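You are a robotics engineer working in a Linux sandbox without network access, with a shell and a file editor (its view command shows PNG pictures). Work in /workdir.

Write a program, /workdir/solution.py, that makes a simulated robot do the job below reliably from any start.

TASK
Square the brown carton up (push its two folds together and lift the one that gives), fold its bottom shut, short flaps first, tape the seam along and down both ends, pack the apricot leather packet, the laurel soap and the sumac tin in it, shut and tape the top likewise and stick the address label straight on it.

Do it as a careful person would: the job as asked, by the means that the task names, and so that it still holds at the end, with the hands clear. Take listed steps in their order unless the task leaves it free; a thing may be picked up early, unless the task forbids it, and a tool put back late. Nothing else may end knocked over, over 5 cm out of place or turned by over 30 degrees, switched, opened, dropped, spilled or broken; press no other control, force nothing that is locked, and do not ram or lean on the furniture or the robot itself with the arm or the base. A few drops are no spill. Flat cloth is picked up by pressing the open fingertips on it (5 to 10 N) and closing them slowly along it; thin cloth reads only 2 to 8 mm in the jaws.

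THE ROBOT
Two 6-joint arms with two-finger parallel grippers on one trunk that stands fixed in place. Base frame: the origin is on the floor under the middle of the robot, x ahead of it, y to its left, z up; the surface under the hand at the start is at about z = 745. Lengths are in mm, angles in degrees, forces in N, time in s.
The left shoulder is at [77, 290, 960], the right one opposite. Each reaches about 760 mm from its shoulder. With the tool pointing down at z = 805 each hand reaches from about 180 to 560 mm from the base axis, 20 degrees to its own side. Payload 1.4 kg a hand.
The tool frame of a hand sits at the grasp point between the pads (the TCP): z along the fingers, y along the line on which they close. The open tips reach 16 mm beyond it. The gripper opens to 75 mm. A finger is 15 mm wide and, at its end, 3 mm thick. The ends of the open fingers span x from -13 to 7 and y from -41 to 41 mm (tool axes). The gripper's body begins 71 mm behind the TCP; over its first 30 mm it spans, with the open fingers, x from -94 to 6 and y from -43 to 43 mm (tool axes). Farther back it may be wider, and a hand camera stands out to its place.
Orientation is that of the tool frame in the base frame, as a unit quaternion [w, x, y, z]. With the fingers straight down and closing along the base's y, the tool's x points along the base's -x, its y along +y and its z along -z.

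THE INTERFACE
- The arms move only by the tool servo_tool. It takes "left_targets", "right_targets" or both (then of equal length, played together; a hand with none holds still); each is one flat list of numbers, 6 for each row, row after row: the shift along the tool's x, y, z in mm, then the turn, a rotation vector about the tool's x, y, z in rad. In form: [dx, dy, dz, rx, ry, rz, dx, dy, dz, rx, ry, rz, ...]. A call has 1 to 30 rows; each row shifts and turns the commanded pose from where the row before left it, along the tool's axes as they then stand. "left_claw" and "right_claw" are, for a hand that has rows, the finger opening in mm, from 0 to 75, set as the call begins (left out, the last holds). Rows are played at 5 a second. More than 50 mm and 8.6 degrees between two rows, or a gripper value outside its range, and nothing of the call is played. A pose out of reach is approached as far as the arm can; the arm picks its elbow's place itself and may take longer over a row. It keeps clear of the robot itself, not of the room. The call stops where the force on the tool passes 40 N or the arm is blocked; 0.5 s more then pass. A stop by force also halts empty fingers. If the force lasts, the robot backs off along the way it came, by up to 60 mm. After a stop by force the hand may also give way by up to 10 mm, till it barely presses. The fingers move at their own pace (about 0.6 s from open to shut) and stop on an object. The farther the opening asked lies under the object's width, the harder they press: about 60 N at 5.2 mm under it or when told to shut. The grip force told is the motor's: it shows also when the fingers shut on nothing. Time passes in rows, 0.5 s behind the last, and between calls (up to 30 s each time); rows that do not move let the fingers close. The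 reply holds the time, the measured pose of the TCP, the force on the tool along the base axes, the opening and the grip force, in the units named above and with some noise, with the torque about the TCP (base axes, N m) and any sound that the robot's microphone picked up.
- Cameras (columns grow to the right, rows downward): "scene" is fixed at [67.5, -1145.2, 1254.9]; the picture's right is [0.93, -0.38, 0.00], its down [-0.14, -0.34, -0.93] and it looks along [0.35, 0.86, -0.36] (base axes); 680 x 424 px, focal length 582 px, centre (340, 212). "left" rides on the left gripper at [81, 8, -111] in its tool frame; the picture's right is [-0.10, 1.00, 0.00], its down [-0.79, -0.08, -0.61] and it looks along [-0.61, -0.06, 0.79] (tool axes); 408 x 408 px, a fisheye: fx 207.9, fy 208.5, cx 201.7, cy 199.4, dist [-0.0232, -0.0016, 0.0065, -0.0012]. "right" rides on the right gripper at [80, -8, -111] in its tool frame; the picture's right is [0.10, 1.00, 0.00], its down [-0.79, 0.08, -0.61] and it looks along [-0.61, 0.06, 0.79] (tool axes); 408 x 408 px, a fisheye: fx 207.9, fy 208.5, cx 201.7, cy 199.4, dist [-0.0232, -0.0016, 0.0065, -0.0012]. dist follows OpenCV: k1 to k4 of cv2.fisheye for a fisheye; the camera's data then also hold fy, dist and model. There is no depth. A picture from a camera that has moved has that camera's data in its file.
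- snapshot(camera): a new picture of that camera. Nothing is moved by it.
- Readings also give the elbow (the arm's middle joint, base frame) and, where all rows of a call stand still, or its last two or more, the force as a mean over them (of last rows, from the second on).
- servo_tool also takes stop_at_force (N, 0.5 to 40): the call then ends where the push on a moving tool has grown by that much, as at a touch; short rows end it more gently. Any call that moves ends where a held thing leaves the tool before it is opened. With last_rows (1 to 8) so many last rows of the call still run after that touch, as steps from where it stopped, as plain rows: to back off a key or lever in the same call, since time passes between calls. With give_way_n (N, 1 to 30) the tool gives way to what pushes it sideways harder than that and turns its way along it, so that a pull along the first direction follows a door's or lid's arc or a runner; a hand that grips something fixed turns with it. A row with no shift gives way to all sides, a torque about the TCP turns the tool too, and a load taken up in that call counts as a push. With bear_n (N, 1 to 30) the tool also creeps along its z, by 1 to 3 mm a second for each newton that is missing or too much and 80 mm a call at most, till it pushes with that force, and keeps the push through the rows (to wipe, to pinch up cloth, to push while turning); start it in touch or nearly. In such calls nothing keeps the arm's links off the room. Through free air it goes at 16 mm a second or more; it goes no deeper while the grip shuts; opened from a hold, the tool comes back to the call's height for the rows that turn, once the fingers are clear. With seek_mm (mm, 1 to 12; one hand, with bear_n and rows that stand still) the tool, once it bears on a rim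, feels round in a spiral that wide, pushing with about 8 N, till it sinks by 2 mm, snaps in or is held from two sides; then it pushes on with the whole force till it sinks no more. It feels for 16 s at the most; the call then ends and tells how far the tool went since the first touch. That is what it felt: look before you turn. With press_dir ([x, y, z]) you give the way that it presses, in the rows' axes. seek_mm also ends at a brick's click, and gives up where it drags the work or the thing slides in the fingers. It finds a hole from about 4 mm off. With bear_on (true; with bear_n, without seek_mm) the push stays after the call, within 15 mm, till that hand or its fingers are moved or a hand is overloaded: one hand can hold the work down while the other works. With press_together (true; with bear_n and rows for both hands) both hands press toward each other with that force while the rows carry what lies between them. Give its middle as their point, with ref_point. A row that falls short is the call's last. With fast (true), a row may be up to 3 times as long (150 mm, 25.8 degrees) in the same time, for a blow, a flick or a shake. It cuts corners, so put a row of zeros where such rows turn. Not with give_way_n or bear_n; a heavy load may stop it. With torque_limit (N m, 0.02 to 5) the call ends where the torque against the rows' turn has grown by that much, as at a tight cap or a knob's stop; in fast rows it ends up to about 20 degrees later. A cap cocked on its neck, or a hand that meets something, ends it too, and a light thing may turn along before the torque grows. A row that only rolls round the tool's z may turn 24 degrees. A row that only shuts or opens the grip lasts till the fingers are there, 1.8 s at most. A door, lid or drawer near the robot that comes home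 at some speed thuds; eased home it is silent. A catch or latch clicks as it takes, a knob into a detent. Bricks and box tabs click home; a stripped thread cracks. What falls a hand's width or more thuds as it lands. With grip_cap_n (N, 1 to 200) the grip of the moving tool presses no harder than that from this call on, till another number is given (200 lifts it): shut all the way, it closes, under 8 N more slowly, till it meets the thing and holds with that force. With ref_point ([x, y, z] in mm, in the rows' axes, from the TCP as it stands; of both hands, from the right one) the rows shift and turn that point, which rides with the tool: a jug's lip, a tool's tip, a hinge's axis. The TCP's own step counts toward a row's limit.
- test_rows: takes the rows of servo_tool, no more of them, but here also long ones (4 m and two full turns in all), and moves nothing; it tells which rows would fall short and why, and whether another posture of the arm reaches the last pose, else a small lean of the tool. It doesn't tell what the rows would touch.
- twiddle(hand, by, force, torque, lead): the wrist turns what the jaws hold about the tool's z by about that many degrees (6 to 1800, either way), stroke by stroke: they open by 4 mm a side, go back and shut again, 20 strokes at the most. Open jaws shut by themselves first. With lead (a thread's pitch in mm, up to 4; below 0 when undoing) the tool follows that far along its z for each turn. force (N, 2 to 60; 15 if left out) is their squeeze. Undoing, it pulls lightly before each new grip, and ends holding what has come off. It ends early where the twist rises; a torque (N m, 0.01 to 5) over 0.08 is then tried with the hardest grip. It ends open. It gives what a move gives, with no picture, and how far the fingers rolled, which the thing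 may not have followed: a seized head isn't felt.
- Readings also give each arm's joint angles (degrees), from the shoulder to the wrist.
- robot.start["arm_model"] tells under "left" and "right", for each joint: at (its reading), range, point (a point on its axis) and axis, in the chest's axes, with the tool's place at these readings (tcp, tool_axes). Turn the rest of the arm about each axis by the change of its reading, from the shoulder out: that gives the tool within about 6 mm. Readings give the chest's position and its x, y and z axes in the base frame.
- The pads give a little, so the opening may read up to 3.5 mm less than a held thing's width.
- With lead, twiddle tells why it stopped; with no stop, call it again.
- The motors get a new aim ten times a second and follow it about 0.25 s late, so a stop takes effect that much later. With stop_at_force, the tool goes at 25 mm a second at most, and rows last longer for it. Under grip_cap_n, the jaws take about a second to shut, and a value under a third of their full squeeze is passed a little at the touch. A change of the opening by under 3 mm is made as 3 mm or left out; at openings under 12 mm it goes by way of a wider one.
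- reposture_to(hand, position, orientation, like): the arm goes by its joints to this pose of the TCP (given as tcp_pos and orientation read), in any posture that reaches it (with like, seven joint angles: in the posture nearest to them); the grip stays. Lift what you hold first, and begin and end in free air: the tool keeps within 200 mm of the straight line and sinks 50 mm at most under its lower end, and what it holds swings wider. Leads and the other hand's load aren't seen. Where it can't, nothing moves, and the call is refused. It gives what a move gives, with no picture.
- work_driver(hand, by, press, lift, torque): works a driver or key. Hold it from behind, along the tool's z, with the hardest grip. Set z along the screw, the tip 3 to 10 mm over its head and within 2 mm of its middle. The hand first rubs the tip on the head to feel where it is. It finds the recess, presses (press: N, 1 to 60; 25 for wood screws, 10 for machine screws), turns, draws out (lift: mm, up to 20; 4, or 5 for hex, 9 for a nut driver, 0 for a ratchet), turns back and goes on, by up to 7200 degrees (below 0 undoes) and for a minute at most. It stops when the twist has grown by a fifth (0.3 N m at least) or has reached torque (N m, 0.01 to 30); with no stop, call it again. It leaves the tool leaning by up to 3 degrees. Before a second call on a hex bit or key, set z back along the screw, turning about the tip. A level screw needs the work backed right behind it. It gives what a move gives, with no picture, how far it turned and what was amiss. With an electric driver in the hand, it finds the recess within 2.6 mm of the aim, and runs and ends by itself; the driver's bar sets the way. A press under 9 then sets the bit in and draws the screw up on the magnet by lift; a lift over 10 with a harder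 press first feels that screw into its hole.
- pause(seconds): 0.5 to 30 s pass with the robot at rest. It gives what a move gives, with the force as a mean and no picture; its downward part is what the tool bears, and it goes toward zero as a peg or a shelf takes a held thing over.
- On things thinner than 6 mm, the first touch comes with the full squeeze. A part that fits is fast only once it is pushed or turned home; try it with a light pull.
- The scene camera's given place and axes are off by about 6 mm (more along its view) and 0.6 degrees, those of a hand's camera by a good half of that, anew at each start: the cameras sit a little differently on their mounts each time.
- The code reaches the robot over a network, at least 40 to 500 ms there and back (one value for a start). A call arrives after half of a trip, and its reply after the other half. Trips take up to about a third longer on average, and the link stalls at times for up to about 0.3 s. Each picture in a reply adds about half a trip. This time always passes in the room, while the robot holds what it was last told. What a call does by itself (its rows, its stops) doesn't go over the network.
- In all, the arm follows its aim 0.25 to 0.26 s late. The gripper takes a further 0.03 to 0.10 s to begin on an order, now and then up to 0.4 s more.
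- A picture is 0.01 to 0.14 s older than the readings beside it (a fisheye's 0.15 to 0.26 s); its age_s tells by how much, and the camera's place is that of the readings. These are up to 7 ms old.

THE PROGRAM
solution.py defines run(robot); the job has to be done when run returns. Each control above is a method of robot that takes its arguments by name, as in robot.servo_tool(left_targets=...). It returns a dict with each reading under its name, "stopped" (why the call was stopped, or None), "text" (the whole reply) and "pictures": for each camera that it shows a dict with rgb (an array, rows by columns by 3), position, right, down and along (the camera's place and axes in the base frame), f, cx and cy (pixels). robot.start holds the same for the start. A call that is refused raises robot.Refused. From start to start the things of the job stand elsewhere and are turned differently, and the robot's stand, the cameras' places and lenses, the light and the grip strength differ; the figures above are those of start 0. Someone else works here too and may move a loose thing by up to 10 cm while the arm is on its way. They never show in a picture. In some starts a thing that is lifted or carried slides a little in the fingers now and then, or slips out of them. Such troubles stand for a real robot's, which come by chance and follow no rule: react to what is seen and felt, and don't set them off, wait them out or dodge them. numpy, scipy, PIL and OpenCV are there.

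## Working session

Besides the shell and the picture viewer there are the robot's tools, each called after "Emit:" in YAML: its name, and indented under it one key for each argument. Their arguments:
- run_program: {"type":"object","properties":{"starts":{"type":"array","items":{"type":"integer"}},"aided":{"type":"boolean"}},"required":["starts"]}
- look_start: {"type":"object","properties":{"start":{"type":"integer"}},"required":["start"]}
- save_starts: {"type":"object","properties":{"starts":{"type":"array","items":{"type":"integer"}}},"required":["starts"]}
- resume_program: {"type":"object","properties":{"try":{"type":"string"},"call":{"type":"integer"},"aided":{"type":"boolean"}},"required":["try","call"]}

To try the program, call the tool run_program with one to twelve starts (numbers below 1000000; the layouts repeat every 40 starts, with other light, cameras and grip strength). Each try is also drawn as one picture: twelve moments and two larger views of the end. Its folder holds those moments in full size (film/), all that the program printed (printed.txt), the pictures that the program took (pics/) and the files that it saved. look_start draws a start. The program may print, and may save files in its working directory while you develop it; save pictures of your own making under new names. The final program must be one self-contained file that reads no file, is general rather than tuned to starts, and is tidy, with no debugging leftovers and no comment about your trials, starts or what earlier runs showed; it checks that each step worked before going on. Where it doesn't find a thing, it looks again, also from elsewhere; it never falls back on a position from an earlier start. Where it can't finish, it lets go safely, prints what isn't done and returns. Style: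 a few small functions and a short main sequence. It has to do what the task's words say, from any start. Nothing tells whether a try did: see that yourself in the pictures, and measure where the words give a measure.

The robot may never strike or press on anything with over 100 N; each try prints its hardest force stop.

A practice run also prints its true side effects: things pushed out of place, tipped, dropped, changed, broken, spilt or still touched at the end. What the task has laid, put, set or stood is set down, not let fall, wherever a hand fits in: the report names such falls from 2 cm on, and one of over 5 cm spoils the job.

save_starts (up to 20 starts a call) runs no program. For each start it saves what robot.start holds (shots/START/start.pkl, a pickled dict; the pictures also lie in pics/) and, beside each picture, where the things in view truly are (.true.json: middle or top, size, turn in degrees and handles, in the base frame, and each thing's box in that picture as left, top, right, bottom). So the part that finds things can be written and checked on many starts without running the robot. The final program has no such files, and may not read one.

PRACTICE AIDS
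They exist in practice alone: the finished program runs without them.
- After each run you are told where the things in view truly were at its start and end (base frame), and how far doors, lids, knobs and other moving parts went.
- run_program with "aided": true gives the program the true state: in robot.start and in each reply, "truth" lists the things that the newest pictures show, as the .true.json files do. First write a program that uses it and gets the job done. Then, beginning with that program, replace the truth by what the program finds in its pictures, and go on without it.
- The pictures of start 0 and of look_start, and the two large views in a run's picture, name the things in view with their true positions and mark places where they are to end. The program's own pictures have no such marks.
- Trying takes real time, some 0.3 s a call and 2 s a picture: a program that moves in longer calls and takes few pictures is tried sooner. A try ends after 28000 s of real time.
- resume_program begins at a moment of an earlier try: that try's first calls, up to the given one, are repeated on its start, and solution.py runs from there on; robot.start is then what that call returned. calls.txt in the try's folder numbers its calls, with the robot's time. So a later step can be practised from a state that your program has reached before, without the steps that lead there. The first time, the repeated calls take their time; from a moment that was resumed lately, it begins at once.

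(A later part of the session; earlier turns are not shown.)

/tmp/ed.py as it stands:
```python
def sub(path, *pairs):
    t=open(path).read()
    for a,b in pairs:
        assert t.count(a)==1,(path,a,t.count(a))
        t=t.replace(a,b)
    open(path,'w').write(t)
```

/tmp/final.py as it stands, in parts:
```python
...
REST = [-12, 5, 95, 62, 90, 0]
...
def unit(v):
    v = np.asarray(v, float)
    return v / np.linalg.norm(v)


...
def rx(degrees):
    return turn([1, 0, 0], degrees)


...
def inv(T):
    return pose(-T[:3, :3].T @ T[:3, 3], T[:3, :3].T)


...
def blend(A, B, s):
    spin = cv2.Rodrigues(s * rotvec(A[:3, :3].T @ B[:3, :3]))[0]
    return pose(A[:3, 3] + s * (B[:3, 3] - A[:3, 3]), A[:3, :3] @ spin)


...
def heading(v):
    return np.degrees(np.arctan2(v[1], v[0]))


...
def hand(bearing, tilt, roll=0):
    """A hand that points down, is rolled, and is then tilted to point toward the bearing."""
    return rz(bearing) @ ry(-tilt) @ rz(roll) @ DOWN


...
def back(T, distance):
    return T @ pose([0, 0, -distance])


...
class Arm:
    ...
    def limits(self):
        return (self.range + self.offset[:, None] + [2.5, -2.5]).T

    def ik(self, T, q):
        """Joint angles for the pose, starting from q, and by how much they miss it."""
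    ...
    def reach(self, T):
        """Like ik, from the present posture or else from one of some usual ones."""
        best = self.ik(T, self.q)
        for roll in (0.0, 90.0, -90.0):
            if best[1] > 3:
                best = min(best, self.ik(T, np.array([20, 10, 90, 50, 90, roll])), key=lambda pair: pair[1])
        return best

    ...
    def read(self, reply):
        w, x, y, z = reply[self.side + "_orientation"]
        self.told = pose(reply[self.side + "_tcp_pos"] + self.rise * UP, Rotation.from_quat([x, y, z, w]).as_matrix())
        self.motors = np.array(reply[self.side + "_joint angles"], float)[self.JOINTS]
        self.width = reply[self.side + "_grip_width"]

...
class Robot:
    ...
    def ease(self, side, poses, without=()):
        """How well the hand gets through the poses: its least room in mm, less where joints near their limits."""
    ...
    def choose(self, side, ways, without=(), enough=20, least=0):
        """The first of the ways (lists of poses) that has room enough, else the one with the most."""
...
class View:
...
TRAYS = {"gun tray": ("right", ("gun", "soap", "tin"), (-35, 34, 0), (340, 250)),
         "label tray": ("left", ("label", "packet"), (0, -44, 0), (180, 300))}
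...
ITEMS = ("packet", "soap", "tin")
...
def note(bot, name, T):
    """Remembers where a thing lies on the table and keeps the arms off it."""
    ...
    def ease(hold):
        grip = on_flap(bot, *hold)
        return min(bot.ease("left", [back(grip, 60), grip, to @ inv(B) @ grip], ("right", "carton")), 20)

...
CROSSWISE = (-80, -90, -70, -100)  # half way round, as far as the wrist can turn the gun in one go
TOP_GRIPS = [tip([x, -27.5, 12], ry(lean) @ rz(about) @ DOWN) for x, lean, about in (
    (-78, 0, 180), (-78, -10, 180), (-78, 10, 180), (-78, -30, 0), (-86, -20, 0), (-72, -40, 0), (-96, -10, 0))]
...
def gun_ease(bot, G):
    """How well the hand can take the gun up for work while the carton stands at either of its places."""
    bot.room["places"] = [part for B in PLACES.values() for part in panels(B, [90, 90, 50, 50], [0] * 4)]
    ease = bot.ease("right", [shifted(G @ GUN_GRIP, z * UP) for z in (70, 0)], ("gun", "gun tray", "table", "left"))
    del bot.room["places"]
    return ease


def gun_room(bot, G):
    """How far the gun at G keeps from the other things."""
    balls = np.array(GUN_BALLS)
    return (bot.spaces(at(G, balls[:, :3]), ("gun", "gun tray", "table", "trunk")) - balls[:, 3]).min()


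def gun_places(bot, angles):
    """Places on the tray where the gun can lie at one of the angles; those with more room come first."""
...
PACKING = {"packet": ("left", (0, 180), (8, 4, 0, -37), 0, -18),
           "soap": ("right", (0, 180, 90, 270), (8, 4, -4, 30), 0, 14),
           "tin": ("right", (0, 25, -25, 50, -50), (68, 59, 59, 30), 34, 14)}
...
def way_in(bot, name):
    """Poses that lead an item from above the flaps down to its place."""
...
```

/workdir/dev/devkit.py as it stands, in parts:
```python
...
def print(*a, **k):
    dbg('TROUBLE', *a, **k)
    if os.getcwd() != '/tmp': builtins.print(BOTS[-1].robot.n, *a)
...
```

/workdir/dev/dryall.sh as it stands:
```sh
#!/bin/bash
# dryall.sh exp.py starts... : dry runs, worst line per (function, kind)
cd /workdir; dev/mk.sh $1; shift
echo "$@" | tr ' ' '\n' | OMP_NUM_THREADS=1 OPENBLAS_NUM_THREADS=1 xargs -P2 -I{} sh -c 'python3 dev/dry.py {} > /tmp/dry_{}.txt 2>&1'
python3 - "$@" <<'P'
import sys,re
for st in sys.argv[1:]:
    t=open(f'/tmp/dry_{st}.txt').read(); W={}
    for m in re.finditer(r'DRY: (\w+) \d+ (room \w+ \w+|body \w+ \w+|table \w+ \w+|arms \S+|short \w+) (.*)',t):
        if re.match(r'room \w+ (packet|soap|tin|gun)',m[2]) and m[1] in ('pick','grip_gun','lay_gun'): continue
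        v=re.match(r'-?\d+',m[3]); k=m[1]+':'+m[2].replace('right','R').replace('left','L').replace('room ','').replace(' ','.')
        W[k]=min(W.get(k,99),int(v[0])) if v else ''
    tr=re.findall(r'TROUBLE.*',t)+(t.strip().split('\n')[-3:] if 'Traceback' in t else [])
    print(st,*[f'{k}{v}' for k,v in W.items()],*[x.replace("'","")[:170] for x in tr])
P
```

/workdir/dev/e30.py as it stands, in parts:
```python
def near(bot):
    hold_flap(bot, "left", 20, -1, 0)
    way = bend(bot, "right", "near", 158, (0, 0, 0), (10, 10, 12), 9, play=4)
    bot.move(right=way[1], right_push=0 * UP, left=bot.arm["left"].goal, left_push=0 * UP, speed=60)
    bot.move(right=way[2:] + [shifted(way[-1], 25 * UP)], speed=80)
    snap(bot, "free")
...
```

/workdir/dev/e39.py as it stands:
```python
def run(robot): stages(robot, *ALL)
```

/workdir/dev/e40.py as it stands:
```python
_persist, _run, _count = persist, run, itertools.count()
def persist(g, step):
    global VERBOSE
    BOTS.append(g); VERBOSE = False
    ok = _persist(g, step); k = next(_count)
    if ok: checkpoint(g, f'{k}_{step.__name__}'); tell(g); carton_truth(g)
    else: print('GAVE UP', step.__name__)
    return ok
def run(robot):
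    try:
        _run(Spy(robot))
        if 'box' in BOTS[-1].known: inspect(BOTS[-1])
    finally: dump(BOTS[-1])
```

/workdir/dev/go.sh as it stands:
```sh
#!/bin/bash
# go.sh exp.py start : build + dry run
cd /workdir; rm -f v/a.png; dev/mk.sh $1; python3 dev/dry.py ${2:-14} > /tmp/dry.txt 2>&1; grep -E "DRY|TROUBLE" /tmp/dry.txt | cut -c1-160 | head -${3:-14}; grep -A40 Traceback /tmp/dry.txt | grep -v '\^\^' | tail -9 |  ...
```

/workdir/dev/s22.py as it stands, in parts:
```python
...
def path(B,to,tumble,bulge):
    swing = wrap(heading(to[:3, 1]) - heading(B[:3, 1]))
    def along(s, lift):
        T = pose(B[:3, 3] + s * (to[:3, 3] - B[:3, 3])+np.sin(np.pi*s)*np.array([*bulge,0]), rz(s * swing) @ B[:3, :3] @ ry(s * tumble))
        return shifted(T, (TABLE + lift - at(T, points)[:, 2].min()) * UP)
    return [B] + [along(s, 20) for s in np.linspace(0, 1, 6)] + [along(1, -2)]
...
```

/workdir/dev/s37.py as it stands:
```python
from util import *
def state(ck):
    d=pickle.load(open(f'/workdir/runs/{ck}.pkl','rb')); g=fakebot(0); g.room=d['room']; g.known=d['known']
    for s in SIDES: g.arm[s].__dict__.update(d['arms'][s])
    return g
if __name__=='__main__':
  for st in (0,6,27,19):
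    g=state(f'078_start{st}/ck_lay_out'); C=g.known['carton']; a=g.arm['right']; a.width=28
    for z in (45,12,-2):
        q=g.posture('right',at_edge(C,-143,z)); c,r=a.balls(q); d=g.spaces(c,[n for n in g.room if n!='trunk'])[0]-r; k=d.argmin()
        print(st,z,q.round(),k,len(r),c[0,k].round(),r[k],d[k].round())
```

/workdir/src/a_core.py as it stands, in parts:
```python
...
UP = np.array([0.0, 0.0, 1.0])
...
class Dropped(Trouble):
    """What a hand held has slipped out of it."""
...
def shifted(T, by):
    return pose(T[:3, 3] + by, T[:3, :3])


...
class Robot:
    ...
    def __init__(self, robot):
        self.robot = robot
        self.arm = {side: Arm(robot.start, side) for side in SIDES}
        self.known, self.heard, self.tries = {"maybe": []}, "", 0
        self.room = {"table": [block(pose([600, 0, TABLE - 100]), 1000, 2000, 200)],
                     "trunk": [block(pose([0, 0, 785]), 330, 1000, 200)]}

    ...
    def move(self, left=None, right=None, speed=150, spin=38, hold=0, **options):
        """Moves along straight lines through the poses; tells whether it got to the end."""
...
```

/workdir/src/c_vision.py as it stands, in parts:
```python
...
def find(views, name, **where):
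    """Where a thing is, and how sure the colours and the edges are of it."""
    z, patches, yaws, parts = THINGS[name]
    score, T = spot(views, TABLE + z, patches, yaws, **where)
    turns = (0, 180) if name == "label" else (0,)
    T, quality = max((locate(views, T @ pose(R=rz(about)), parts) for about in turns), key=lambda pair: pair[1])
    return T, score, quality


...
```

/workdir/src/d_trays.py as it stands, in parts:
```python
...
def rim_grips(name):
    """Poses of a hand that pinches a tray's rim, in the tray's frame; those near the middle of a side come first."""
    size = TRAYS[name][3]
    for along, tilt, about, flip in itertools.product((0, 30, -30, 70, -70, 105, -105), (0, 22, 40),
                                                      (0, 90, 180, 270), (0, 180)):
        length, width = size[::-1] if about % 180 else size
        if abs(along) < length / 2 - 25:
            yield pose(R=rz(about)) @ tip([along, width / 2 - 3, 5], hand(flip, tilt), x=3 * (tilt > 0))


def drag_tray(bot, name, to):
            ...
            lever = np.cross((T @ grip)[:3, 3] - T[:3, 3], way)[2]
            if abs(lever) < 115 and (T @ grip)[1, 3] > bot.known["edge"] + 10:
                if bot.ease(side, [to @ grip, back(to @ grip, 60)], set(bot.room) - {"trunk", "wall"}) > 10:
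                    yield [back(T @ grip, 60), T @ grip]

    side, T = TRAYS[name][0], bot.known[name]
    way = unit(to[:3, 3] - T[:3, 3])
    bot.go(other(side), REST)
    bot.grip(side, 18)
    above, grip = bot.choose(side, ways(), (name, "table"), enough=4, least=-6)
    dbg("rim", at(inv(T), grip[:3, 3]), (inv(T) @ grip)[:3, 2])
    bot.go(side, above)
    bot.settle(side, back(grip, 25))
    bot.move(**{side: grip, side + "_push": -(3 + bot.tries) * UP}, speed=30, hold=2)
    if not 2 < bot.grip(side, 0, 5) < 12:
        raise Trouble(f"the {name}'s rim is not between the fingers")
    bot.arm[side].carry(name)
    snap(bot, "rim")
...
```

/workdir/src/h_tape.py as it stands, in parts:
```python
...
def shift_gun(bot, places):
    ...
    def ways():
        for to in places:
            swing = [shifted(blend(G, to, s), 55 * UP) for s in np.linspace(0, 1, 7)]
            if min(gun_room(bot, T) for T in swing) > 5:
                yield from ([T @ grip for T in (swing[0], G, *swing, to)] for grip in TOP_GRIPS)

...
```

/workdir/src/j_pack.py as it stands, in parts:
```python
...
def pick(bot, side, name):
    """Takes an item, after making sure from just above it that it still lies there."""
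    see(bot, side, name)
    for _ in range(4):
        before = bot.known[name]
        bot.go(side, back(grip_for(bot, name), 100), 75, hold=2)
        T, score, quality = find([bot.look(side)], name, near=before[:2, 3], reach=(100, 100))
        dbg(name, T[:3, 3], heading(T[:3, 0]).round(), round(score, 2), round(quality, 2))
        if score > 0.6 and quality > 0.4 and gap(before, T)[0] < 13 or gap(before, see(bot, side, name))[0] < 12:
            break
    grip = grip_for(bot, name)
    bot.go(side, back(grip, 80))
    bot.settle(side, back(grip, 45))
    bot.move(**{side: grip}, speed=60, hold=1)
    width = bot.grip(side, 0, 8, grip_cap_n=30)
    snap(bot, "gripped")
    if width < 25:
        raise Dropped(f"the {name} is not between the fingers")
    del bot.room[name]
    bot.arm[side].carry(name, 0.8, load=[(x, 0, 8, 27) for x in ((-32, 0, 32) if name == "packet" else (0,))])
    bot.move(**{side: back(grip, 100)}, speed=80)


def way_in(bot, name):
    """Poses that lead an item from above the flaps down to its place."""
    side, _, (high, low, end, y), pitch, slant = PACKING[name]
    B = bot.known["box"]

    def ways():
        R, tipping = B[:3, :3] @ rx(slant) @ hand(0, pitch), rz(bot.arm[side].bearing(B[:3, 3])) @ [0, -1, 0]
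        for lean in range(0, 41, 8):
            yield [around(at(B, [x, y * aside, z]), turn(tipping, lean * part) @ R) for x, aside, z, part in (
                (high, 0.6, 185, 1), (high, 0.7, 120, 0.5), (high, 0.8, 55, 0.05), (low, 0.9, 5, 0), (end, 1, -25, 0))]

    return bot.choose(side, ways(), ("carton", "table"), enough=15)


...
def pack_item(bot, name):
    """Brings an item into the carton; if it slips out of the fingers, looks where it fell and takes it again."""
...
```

View /workdir/v/a.png

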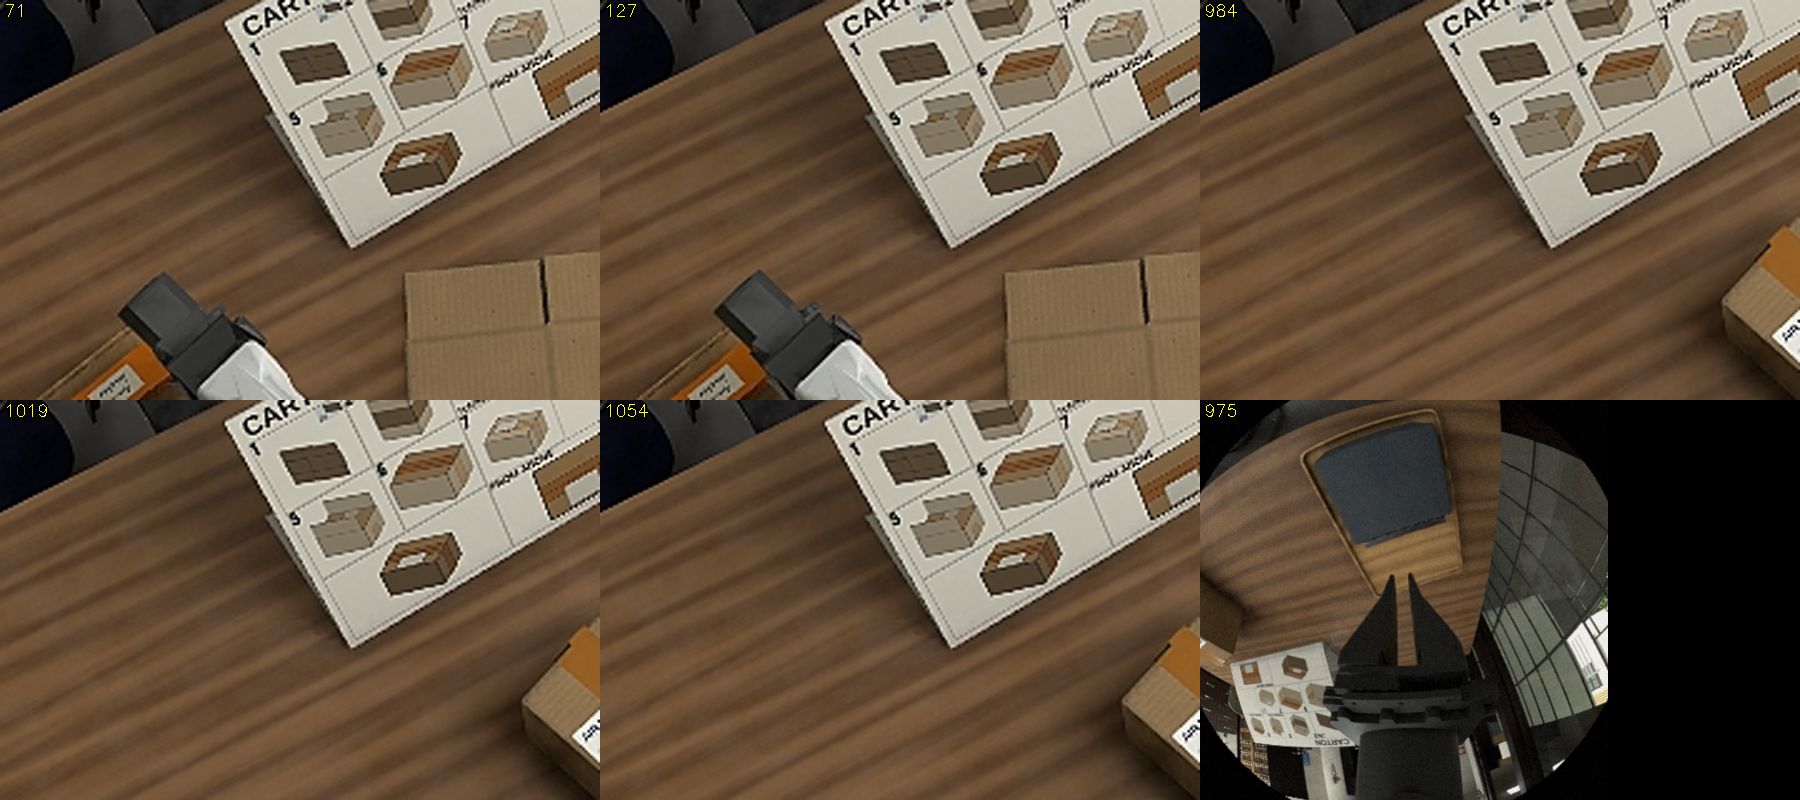

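```bash
cd /workdir/dev; cat > /tmp/e4.py <<'EOF'
import sys; sys.path.insert(0,'/tmp')
from ed import sub
sub('/workdir/src/d_trays.py',
 ('''    for along, tilt, about, flip in itertools.product((0, 30, -30, 70, -70, 105, -105), (0, 22, 40),
                                                      (0, 90, 180, 270), (0, 180)):
''','''    for lean, along, tilt, about, flip in itertools.product((0, 12), (0, 30, -30, 70, -70, 105, -105), (0, 22, 40),
                                                            (0, 90, 180, 270), (0, 180)):
'''),
 ('''5], hand(flip, tilt), x=3 * (tilt > 0))''','''5], rx(-lean) @ hand(flip, tilt), x=3 * (tilt > 0))'''),
 ('''    bot.grip(side, 18)
''','''    bot.grip(side, 20 + 5 * bot.tries)
'''),
 ('enough=4, least=-6)','enough=6, least=-6)'))
EOF
python3 /tmp/e4.py; cat > s42.py <<'EOF'
from s37 import *
def best(bot,name,to,w):
    side, T = TRAYS[name][0], bot.known[name]; way = unit(to[:3, 3] - T[:3, 3])
    for a in bot.arm.values(): a.q=np.array(REST,float)
    bot.arm[side].width=w
    def ways():
        for grip in rim_grips(name):
            lever = np.cross((T @ grip)[:3, 3] - T[:3, 3], way)[2]
            if abs(lever) < 115 and (T @ grip)[1, 3] > bot.known["edge"] + 10:
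                if bot.ease(side, [to @ grip, back(to @ grip, 60)], set(bot.room) - {"trunk", "wall"}) > 10:
                    yield [back(T @ grip, 60), T @ grip]
    try: W=bot.choose(side, ways(), (name, "table"), enough=6, least=-6)
    except Trouble: return '--'
    G=inv(T)@W[1]
    return f"{G[0,3]:.0f},{G[1,3]:.0f},t{np.degrees(np.arccos(-G[2,2])):.0f}:{bot.ease(side,W,(name,'table')):.0f}"
for r in ('090_start221','087_start141','089_start159','090_start197','090_start169','090_start171','090_start121','090_start120','090_start113','089_start235','090_start132'):
    g=state(r+'/ck_1_make_room'); moves=g.known['moves']
    for name,(home,to) in moves.items():
        a=state(r+'/ck_0_survey'); b=state(r+'/'+glob.glob(f'/workdir/runs/{r}/ck_*_push_carton_aside.pkl')[0].split('/')[-1][:-4])
        if os.path.exists(f'/workdir/runs/{r}/ck_19_return_gun.pkl'): b=state(r+'/ck_19_return_gun')
        print(r[9:],name[:3],*[best(a,name,to,w) for w in (20,35)],'|',*[best(b,name,home,w) for w in (20,35)])
EOF
time python3 s42.py
```

```text
221 gun -22,122,t40:8 -22,122,t40:8 | -30,-122,t0:14 -30,-122,t0:10
221 lab -90,3,t25:10 -90,3,t25:8 | -90,3,t25:6 90,-22,t41:10
141 gun -22,122,t40:8 -22,122,t40:8 | -30,-122,t0:15 -30,-122,t0:11
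141 lab -90,3,t25:12 -90,3,t25:11 | -90,3,t25:10 -90,3,t25:9
159 lab 87,-27,t22:15 87,-27,t22:15 | 87,-27,t22:15 87,-27,t22:15
197 gun -22,122,t40:8 -22,122,t40:8 | -27,-122,t22:6 -67,-122,t22:14
169 gun 3,122,t22:12 3,122,t22:12 | 0,122,t0:57 0,122,t0:57
171 gun 3,122,t22:8 3,122,t22:8 | -30,-122,t0:19 -30,-122,t0:13
121 gun -33,-122,t22:11 -38,-122,t40:10 | 0,122,t0:68 0,122,t0:63
120 gun -8,122,t40:8 -8,122,t40:6 | 0,122,t0:64 0,122,t0:61
113 gun -33,-122,t22:9 -38,-122,t40:7 | -0,122,t0:27 -0,122,t0:27
235 gun -67,-122,t22:19 -67,-122,t22:13 | -27,-122,t22:7 -67,-122,t22:12
132 gun -33,-122,t22:9 -38,-122,t40:8 | 0,122,t0:70 0,122,t0:68
real	0m14.419s
user	0m14.517s
sys	0m0.056s
```

```bash
cd /workdir/runs; awk '/checkpoint 6_/,/checkpoint 7_/' 090_start169/dev.txt | cut -c1-420; echo; awk '/checkpoint 6_/,/checkpoint 7_/' 090_start171/dev.txt | cut -c1-420; echo; awk '/checkpoint 11_/,/checkpoint 12_/' 090_start86/dev.txt | cut -c1-170 | head -14; sed -n 12,24p 090_start171/dev.txt | cut -c1-170
```

```text
checkpoint 6_stand_up at call 203
203  l [ 326.   11. 1098.] e[-0. -1. -6.] a1 P[-0.3  0.2  0.6] w40 r [ 305. -127. 1102.] e[ 1. -2. -2.] a0 P[ 0.2  0.6 -1. ] w0
     B92 Bb-28 C[ 407 -149  876]y11t90 Ft1 L88 R88
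6:1/-6 21:-16/-15 36:2/-12 51:-9/1 66:-18/11 81:-4/11 96:-0/5 111:15/-11 114:19/-10 114:18/-13 114:19/-9 114:19/-11 114:19/-10 114:19/-10 114:19/-9 114:19/-10 114:19/-9 114:20/-10 114:19/-8 114:20/-9 114:20/-8 114:19/-8 114:19/-8 114:20/-8 114:19/-8 114:20/-9 TROUBLE fold_short: the far flap does not fold
['fold_short', 'bend']
238 trouble l [437. -98. 911.] e[-4. -8. -1.] a1 P[ 3.4 -1.7 -1.2] w2 r [441. -92. 933.] e[-1. -2. 22.] a2 P[  1.    3.9 -17.2] w0
     B93 C[ 394 -137  876]y23t90 Fb3 Ft2 L87 Lb1 R87 Rb95
box [0.342, 0.31, 0.333, 0.32]
68:-6/4 83:-1/0 98:15/-4 101:6/6 113:18/-6 113:18/-7 113:18/-5 113:18/-8 113:19/-5 113:19/-6 113:18/-4 113:20/-5 113:19/-2 113:19/-5 113:18/-3 113:19/-5 113:18/-3 113:18/-5 113:17/-4 114:20/-5 114:19/-4 114:19/-5 114:18/-4 114:19/-7 114:19/-4 114:20/-5 TROUBLE fold_short: the far flap does not fold
['fold_short', 'bend']
289 trouble l [445. -80. 912.] e[ 2. -0.  1.] a1 P[ 3.  -2.2 -1.5] w3 r [441. -87. 931.] e[-2. -8. 20.] a2 P[  1.4   4.7 -18.7] w0
     C[ 400 -141  876]y23t90 Fb2 Ft3 Lb3 Rb96
box [0.408, 0.398, 0.351, 0.343]
centre [380.7 -81.6 876.1] 22.886887361332885 [20, -117, 20, 20, -99]
box [0.414, 0.414]
69:-5/1 84:3/-1 99:19/-6 99:-14/21 114:-8/9 129:-2/-2 144:-6/-7 159:-7/-8 166:-4/-5 166:-3/-1 345 free l [475. -41. 875.] e[ 1.  7. -4.] a1 P[-0.2 -0.4  0.1] w3 r [437. -55. 975.] e[ 1. -2. -1.] a0 P[-0.2  0.1  0.7] w0
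     B94 C[ 398 -134  876]y13t90 Fb1 L86 Lb5 R86 Rb145
16:-0/-6 31:-0/-7 46:7/-13 57:0/-12 72:-2/-7 87:0/-7 102:-1/-4 117:-3/6 132:-3/5 147:-3/4 158:-2/3 158:-4/4 374 free l [309. -84. 880.] e[-1. -3. -2.] a0 P[0.3 1.3 1.4] w3 r [337. -79. 981.] e[ 0.  1. -0.] a0 P[ 0.2 -0.2 -0.4] w0
     B93 Bb-25 C[ 401 -136  876]y13t90 Ft1 L87 Lb101 R87 Rb98
box [0.454, 0.401, 0.43, 0.453, 0.401, 0.431]
checkpoint 7_fold_short at call 388

checkpoint 6_stand_up at call 239
239  l [ 327.   12. 1099.] e[ 1. -1. -5.] a1 P[-0.2  0.1  1. ] w40 r [ 303. -126. 1102.] e[-0. -1. -2.] a1 P[-0.1 -0.1  0.5] w0
     B91 Bb-28 C[ 422 -150  876]y13t90 L89 R89
8:-4/-3 23:-16/-10 38:-2/-10 53:0/-3 68:-12/4 83:-4/3 98:-6/1 113:-4/-0 128:-1/-1 143:-3/-1 158:-1/-1 166:1/5 166:-0/5 263 free l [466. -71. 874.] e[-1. -0. -3.] a0 P[ 0.1 -0.  -0.2] w2 r [428. -80. 973.] e[-1. -1. -3.] a0 P[-0.5 -0.1  1.7] w0
     B92 Bb-27 C[ 417 -150  877]y15t90 Ft1 L88 Lb5 R88 Rb98
17:6/-9 29:1/-8 44:1/-10 59:-3/-10 74:-3/-6 89:-4/-2 104:-4/0 119:-3/7 134:-3/4 149:-5/4 158:-1/5 158:-0/4 291 free l [311. -94. 881.] e[ 1. -5. -0.] a1 P[0.1 1.4 1. ] w2 r [336. -86. 979.] e[-0. -0. -1.] a0 P[ 0.1  0.1 -0.3] w0
     B93 Bb-26 C[ 413 -154  876]y13t90 L87 Lb98 R87
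box [0.455, 0.404, 0.425]
checkpoint 7_fold_short at call 304

checkpoint 11_set_upright at call 398
398  l [ 364.    8. 1035.] e[-1.  1.  2.] a0 P[-0.3  0.2  0.3] w34 r [ 345. -122. 1032.] e[ 1. -1. -1.] a0 P[-0.2  0.1  0.3] w67
     Bt1 C[ 447 -143  802]y-166t90 Rb95
packet [461.  280.3 744.2] 100.0 1.18 0.64
packet [461.2 281.6 742.6] 100.0 1.15 0.65
413 gripped l [461. 276. 769.] e[-0. -1. -1.] a0 P[-0.3  0.4  0.8] w50 r [ 380. -369. 1003.] e[ 0. -1. -0.] a0 P[ 0.2  0.2 -0.2] w67
     acket[454 277 760]y-80t0
417 in l [ 438. -101.  783.] e[-1.  2. -2.] a0 P[-0.4  0.6  1.7] w50 r [ 380. -369. 1003.] e[ 0. -1. -0.] a0 P[ 0.2  0.2 -0.2] w67
     Lb92 acket[ 433 -104  777]y-166t18
TROUBLE pack: the left hand cannot reach [443. -86. 995.]
['pack', 'pack_item', 'put_in', 'move', 'solve']
420 trouble l [ 438. -101.  774.] e[-1.  3.  1.] a1 P[ 0.3 -0.5  0.1] w61 r [ 380. -369. 1003.] e[ 0. -1. -0.] a0 P[ 0.2  0.2 -0.2] w67
     Lb90 Rb90 acket[ 434 -105  763]y-166t0
box [0.466]
      soap[ 554 -431  766]y92t0 e gun[ 495 -301  779]y178t0
gun tray [ 475.  -346.6  736.3] 178.0 0.72
checkpoint 1_make_room at call 61
61  l [ 380.  368. 1005.] e[-0. -0.  2.] a0 P[ 0.3  0.1 -1.1] w0 r [ 415. -340.  936.] e[-0.  1.  0.] a0 P[-0.4 -0.1  0.9] w20
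     Rt-0
gun [ 438.  -311.8  748.9] 178.0 1.39 0.59
grip [-77.  -27.5  28. ] [ 1. -0.  0.] 55.72734116765774
74 turned l [ 380.  368. 1005.] e[-0.  0.  2.] a0 P[ 0.4  0.1 -1.6] w0 r [ 334. -435.  834.] e[-1. -1.  0.] a0 P[-0.1  0.6  0.3] w22
     e gun[ 375 -284  831]y-80t2
gun [ 371.3 -320.2  750.6] -80.0 1.47 0.63
grip [-86.9 -27.5  25.4] [-0.9 -0.   0.5] 27.030516317020968
TROUBLE rack_gun: the tape gun's handle is not between the fingers
['rack_gun', 'shift_gun', 'grip_gun']
```

```bash
cd /workdir/runs; python3 - <<'EOF'
import glob,re
n=0;tot=0
for f in sorted(glob.glob('08[5-9]_start*/dev.txt')+glob.glob('090_start*/dev.txt')):
    L=open(f).read().split('\n')
    for i,l in enumerate(L):
        p=re.findall(r'(-?\d+):(-?\d+)/(-?\d+)',l)
        if len(p)<6: continue
        p=[tuple(map(int,x)) for x in p]; top=max(a for a,_,_ in p)
        if top<=90: continue
        tot+=1
        st=[k for k,(a,lag,s) in enumerate(p) if 90<a<135 and lag>9]
        if st:
            cor=re.findall(r'\bL(\d+)',' '.join(L[max(0,i-6):i]))
            print(f.split('/')[0],'far' if top>160 else 'near' if top>150 else '?',cor[-1:] ,len(st),' '.join(f'{a}:{b}/{c}' for a,b,c in p[max(st[0]-2,0):st[-1]+3][:9]))
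print(tot)
EOF
```

```text
085_start73 near [] 1 85:-4/-8 100:5/-6 113:11/-6 119:-7/-1 134:-7/1
086_start52 far ['89'] 1 73:-10/4 88:0/3 103:17/-2 105:-2/6 120:-6/5
086_start89 near [] 1 87:-2/-7 102:8/-6 112:14/-7 115:-2/7 130:-13/-2
087_start92 far ['89'] 2 68:-11/8 83:-4/7 98:12/2 104:19/0 104:-10/12 119:-11/5
089_start72 near [] 1 87:-2/-3 102:8/-2 111:14/-2 116:-4/4 131:-13/0
090_start132 far ['89'] 2 71:-8/3 86:-4/2 101:12/-2 107:14/-2 110:-9/16 125:-8/8
090_start169 ? ['88'] 19 81:-4/11 96:0/5 111:15/-11 114:19/-10 114:18/-13 114:19/-9 114:19/-11 114:19/-10 114:19/-10
090_start169 ? ['87'] 23 68:-6/4 83:-1/0 98:15/-4 101:6/6 113:18/-6 113:18/-7 113:18/-5 113:18/-8 113:19/-5
090_start169 far [] 1 69:-5/1 84:3/-1 99:19/-6 99:-14/21 114:-8/9
238
```

```bash
cd /workdir/dev; cat > s42.py <<'EOF'
from s37 import *
for d in sorted(glob.glob('/workdir/runs/089_start*')+glob.glob('/workdir/runs/090_start*')):
    if not os.path.exists(d+'/ck_11_set_upright.pkl'): continue
    g=state(d.split('/')[-1]+'/ck_11_set_upright'); B=g.known['box']; out=[]
    for name in ITEMS:
        side=PACKING[name][0]; arm=g.arm[side]
        for a in g.arm.values(): a.q=np.array(REST,float)
        arm.width=55
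        way=way_in(g,name); e=g.ease(side,way,('carton','table'))
        q=arm.reach(way[0])[0]; m=[]; lo,hi=arm.limits(); near=(99,0)
        for A,C in zip(way,way[1:]):
            for s in np.linspace(0,1,6)[1:]:
                q,miss=arm.ik(blend(A,C,s),q); m.append(miss); z=np.minimum(q-lo,hi-q); near=min(near,(z.min(),z.argmin()))
        q2=arm.reach(way[0])[0]
        out.append(f"{name[0]} lean{np.degrees(np.arccos(-way[0][2,2])):.0f} e{e:.0f} miss{max(m):.0f} j{near[1]}:{near[0]:.0f} q3={q2[2]:.0f}")
    print(d.split('_')[-1][5:],B[:2,3].round(),round(heading(B[:3,0])),*out,sep=' | ')
EOF
time python3 s42.py
```

```text
159 | [431. -69.] | 14 | p lean33 e54 miss0 j3:18 q3=53 | s lean24 e60 miss0 j3:20 q3=64 | t lean36 e116 miss0 j3:46 q3=75
181 | [425. -73.] | 14 | p lean33 e62 miss0 j3:24 q3=55 | s lean18 e25 miss0 j3:11 q3=49 | t lean36 e109 miss0 j3:50 q3=77
235 | [431. -69.] | 14 | p lean33 e66 miss0 j3:22 q3=53 | s lean18 e20 miss0 j3:9 q3=45 | t lean36 e117 miss0 j3:49 q3=75
65 | [428. -68.] | 14 | p lean33 e65 miss0 j3:22 q3=54 | s lean24 e56 miss0 j3:19 q3=65 | t lean36 e117 miss0 j3:45 q3=75
68 | [435. -68.] | 15 | p lean33 e61 miss0 j3:21 q3=52 | s lean24 e49 miss0 j3:17 q3=62 | t lean36 e114 miss0 j3:43 q3=73
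69 | [436. -65.] | 14 | p lean33 e61 miss0 j3:22 q3=51 | s lean24 e51 miss0 j3:17 q3=60 | t lean36 e114 miss0 j3:44 q3=71
70 | [428. -67.] | 14 | p lean33 e58 miss0 j3:19 q3=54 | s lean18 e18 miss0 j3:8 q3=46 | t lean36 e116 miss0 j3:48 q3=75
72 | [427. -68.] | 14 | p lean33 e72 miss0 j3:24 q3=54 | s lean18 e26 miss0 j3:11 q3=46 | t lean36 e116 miss0 j3:50 q3=75
74 | [434. -68.] | 14 | p lean33 e58 miss0 j3:21 q3=51 | s lean24 e55 miss0 j3:19 q3=61 | t lean36 e114 miss0 j3:45 q3=72
76 | [436. -68.] | 14 | p lean33 e60 miss0 j3:21 q3=52 | s lean24 e54 miss0 j3:18 q3=62 | t lean36 e115 miss0 j3:45 q3=73
83 | [432. -68.] | 14 | p lean33 e65 miss0 j3:22 q3=53 | s lean24 e62 miss0 j3:21 q3=63 | t lean36 e112 miss0 j3:47 q3=74
87 | [430. -70.] | 15 | p lean33 e70 miss0 j3:23 q3=54 | s lean18 e18 miss0 j3:8 q3=45 | t lean36 e116 miss0 j3:48 q3=75
105 | [434. -64.] | 14 | p lean33 e64 miss0 j3:21 q3=54 | s lean24 e52 miss0 j3:18 q3=62 | t lean36 e115 miss0 j3:44 q3=73
113 | [429. -67.] | 14 | p lean33 e70 miss0 j3:23 q3=53 | s lean24 e64 miss0 j3:22 q3=63 | t lean36 e114 miss0 j3:48 q3=74
120 | [428. -67.] | 14 | p lean33 e63 miss0 j3:21 q3=55 | s lean18 e18 miss0 j3:8 q3=45 | t lean36 e116 miss0 j3:48 q3=75
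121 | [433. -67.] | 14 | p lean33 e64 miss0 j3:21 q3=52 | s lean24 e49 miss0 j3:16 q3=62 | t lean36 e114 miss0 j3:43 q3=73
128 | [437. -67.] | 14 | p lean33 e58 miss0 j3:20 q3=51 | s lean24 e50 miss0 j3:17 q3=61 | t lean36 e114 miss0 j3:44 q3=72
132 | [428. -70.] | 14 | p lean33 e72 miss0 j3:26 q3=53 | s lean18 e16 miss0 j3:8 q3=45 | t lean36 e114 miss0 j3:48 q3=75
169 | [429. -69.] | 14 | p lean33 e60 miss0 j3:20 q3=54 | s lean24 e59 miss0 j3:20 q3=65 | t lean36 e118 miss0 j3:46 q3=76
171 | [431. -68.] | 14 | p lean33 e72 miss0 j3:24 q3=54 | s lean18 e21 miss0 j3:9 q3=45 | t lean36 e116 miss0 j3:50 q3=75
186 | [434. -68.] | 14 | p lean33 e63 miss0 j3:22 q3=52 | s lean24 e52 miss0 j3:18 q3=63 | t lean36 e116 miss0 j3:44 q3=73
197 | [434. -66.] | 15 | p lean33 e52 miss0 j3:22 q3=53 | s lean24 e53 miss0 j3:18 q3=62 | t lean36 e101 miss0 j3:44 q3=73
221 | [435. -69.] | 14 | p lean33 e61 miss0 j3:22 q3=52 | s lean18 e17 miss0 j3:8 q3=42 | t lean36 e110 miss0 j3:49 q3=74
86 | [434. -69.] | 14 | p lean25 e18 miss407 j1:0 q3=24 | s lean24 e51 miss0 j3:17 q3=64 | t lean36 e93 miss0 j3:44 q3=74
real	0m2.042s
user	0m2.114s
sys	0m0.076s
```

```bash
cd /workdir/dev; cat > /tmp/e5.py <<'EOF'
import sys; sys.path.insert(0,'/tmp')
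from ed import sub
sub('/workdir/src/j_pack.py',
 ('("carton", "table"), enough=15)','("carton", "table"), enough=30)'),
 ('''    bot.move(**{side: back(grip, 100)}, speed=80)
''','''    bot.move(**{side: back(grip, 100)}, speed=80, hold=1)
    if bot.arm[side].width < 25:
        raise Dropped(f"the {name} has not come up with the hand")
'''),
 ('''    for name in ITEMS:
        pack_item(bot, name)
''','''    for name in ITEMS:
        if name not in bot.known["packed"]:
            pack_item(bot, name)
            bot.known["packed"].append(name)
'''))
sub('/workdir/src/a_core.py',('{"maybe": []}, "", 0','{"maybe": [], "packed": []}, "", 0'))
sub('/workdir/src/c_vision.py',('''    turns = (0, 180) if name == "label" else (0,)
''','''    turns = {"label": (0, 180), "soap": (0, 90)}.get(name, (0,))
'''))
EOF
python3 /tmp/e5.py; cat > s42.py <<'EOF'
from s37 import *
import util
class Stop(Exception): pass
for r in ('090_start128','090_start169','090_start171','090_start197','090_start221','089_start235'):
  for lift in (55,70,85):
    g=state(r+'/ck_2_rack_gun'); g0=state(r+'/ck_1_make_room'); g0.known['gun']=G=g0.known['gun']; out=[]
    for a in g0.arm.values(): a.q=np.array(REST,float)
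    g0.arm['right'].width=50
    for places in (lambda:gun_places(g0,CROSSWISE), lambda:(T for T in gun_places(g0,(0,10,-10,20,-20,30)) if gun_ease(g0,T)>20)):
        def ways():
            for to in places():
                swing = [shifted(blend(G, to, s), lift * UP) for s in np.linspace(0, 1, 7)]
                if min(gun_room(g0, T) for T in swing) > 5:
                    yield from ([T @ grip for T in (swing[0], G, *swing, to)] for grip in TOP_GRIPS)
        try: W=g0.choose('right',ways(),("gun","gun tray","table"),enough=15)
        except Trouble: out.append('--'); break
        grip=W[1]; G2=W[-1]@inv(grip)@G; out.append(f"x{(inv(G)@grip)[0,3]:.0f} e{g0.ease('right',W,('gun','gun tray','table')):.0f} y{heading(G2[:3,0]):.0f}"); G=note(g0,'gun',G2)
    print(r,lift,*out,sep=' | ')
EOF
time python3 s42.py
```

```text
090_start128 | 55 | x-77 e40 y-80 | x-100 e31 y-0
090_start128 | 70 | x-77 e40 y-80 | x-92 e23 y-0
090_start128 | 85 | x-77 e40 y-80 | x-92 e34 y-0
090_start169 | 55 | x-77 e38 y-80 | x-87 e17 y0
090_start169 | 70 | x-77 e29 y-80 | x-87 e17 y0
090_start169 | 85 | x-77 e19 y-80 | x-87 e17 y0
090_start171 | 55 | x-77 e55 y-80 | x-87 e27 y0
090_start171 | 70 | x-77 e46 y-80 | x-87 e27 y0
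090_start171 | 85 | x-77 e36 y-80 | x-87 e27 y0
090_start197 | 55 | x-77 e59 y-80 | x-92 e20 y0
090_start197 | 70 | x-77 e51 y-80 | x-92 e20 y0
090_start197 | 85 | x-77 e42 y-80 | x-92 e20 y0
090_start221 | 55 | x-77 e75 y-80 | x-92 e21 y0
090_start221 | 70 | x-77 e70 y-80 | x-92 e21 y0
090_start221 | 85 | x-77 e61 y-80 | x-92 e21 y0
089_start235 | 55 | x-77 e58 y-80 | x-87 e33 y-0
089_start235 | 70 | x-77 e49 y-80 | x-87 e33 y-0
089_start235 | 85 | x-77 e39 y-80 | x-87 e33 y-0
real	0m1.577s
user	0m1.659s
sys	0m0.077s
```

```bash
cd /workdir/dev; python3 - <<'EOF'
import sys; sys.path.insert(0,'/tmp')
from ed import sub
sub('/workdir/src/h_tape.py',('shifted(blend(G, to, s), 55 * UP)','shifted(blend(G, to, s), 80 * UP)'))
EOF
cat s43.py; python3 s43.py 090
```

```text
from s37 import *
import sys
def ends(runs):
    ims=[]
    for r in runs:
        try: V,arms,_=load(r)
        except Exception as e: print(r,e); continue
        ck=sorted(glob.glob(f'/workdir/runs/{r}/ck_*'),key=os.path.getmtime)[-1]; B=pickle.load(open(ck,'rb'))['known']['box']
        I=[v for v in V if getattr(v,'tag','')=='inspect']
        if len(I)<3: print(r,len(I)); continue
        F=[B@pose([-113.6,0,0],axes([-1,0,0],[0,-1,0])),B@pose([113.6,0,0],axes([1,0,0],[0,1,0])),B@pose([0,0,59],rz(-90))]
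        row=[ortho(v,T,-60,60,-70,70,0,res=.8,step=20) for v,T in zip(I[:2],F)]+[ortho(I[2],B@pose([0,0,59]),-125,125,-88,87,0,res=1,step=200)]
        ims.append(label(np.hstack([i[:175] for i in row]),r[4:]))
    save(grid(ims,3))
ends([os.path.basename(d) for d in sorted(glob.glob(f'/workdir/runs/{sys.argv[1]}_*'))])
```

View /workdir/v/a.png

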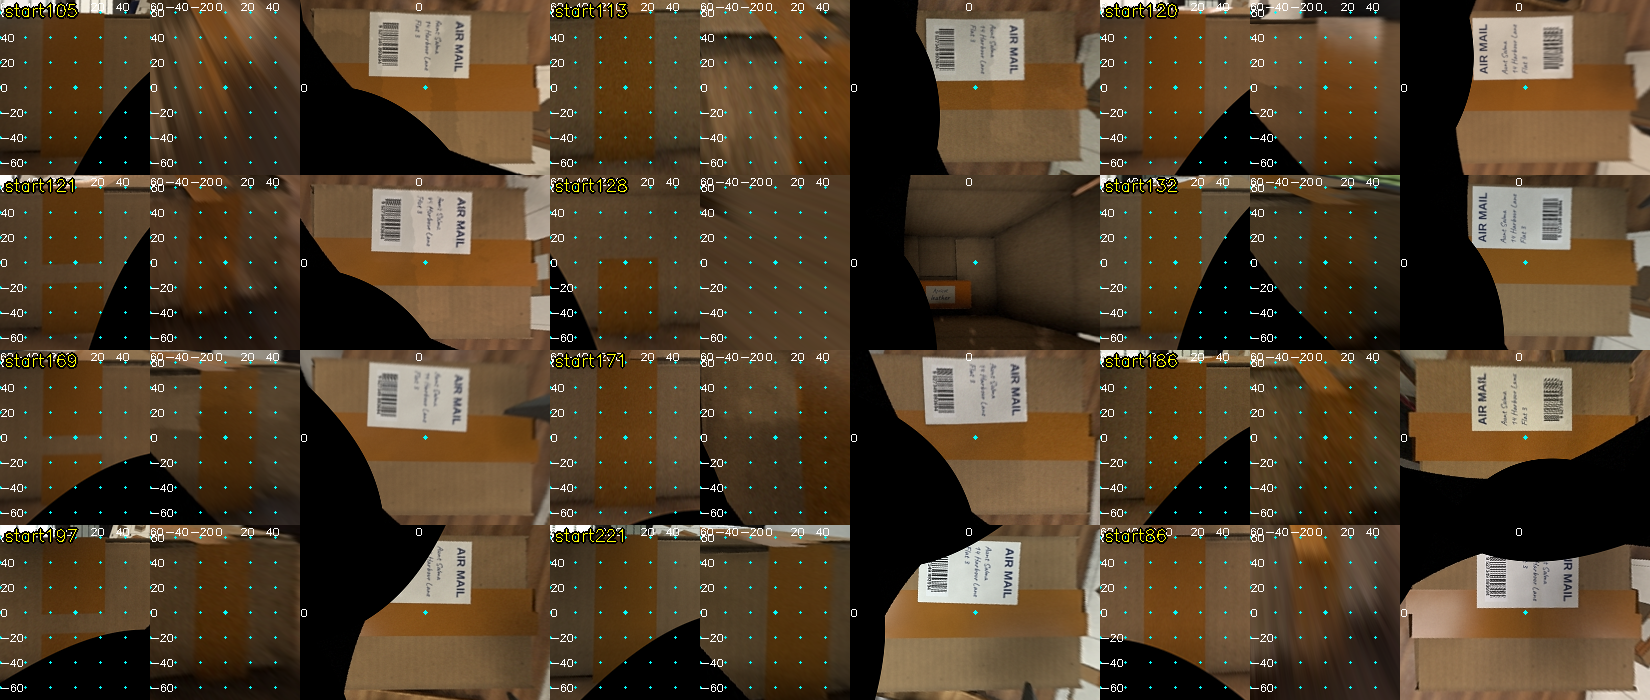

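```bash
cd /workdir
dev/dryall.sh dev/e39.py 8 21 39 37 2>&1 | tail -40 | cut -c1-200; grep -h "TROUBLE" /tmp/dry_8.txt /tmp/dry_21.txt /tmp/dry_39.txt /tmp/dry_37.txt | head; dev/go.sh dev/e40.py 10 2>&1 | tail -2 | cut -c1-200; python3 dev/final.py /tmp/final.py
```

```text
8
21 drag_tray:L.label-9 let_go:L.label-9 hook_flap:arms.cmd4
39 drag_tray:L.label-7 let_go:L.label-8
37 hook_flap:arms.cmd4
TROUBLE Done.
built
2302 lines
```

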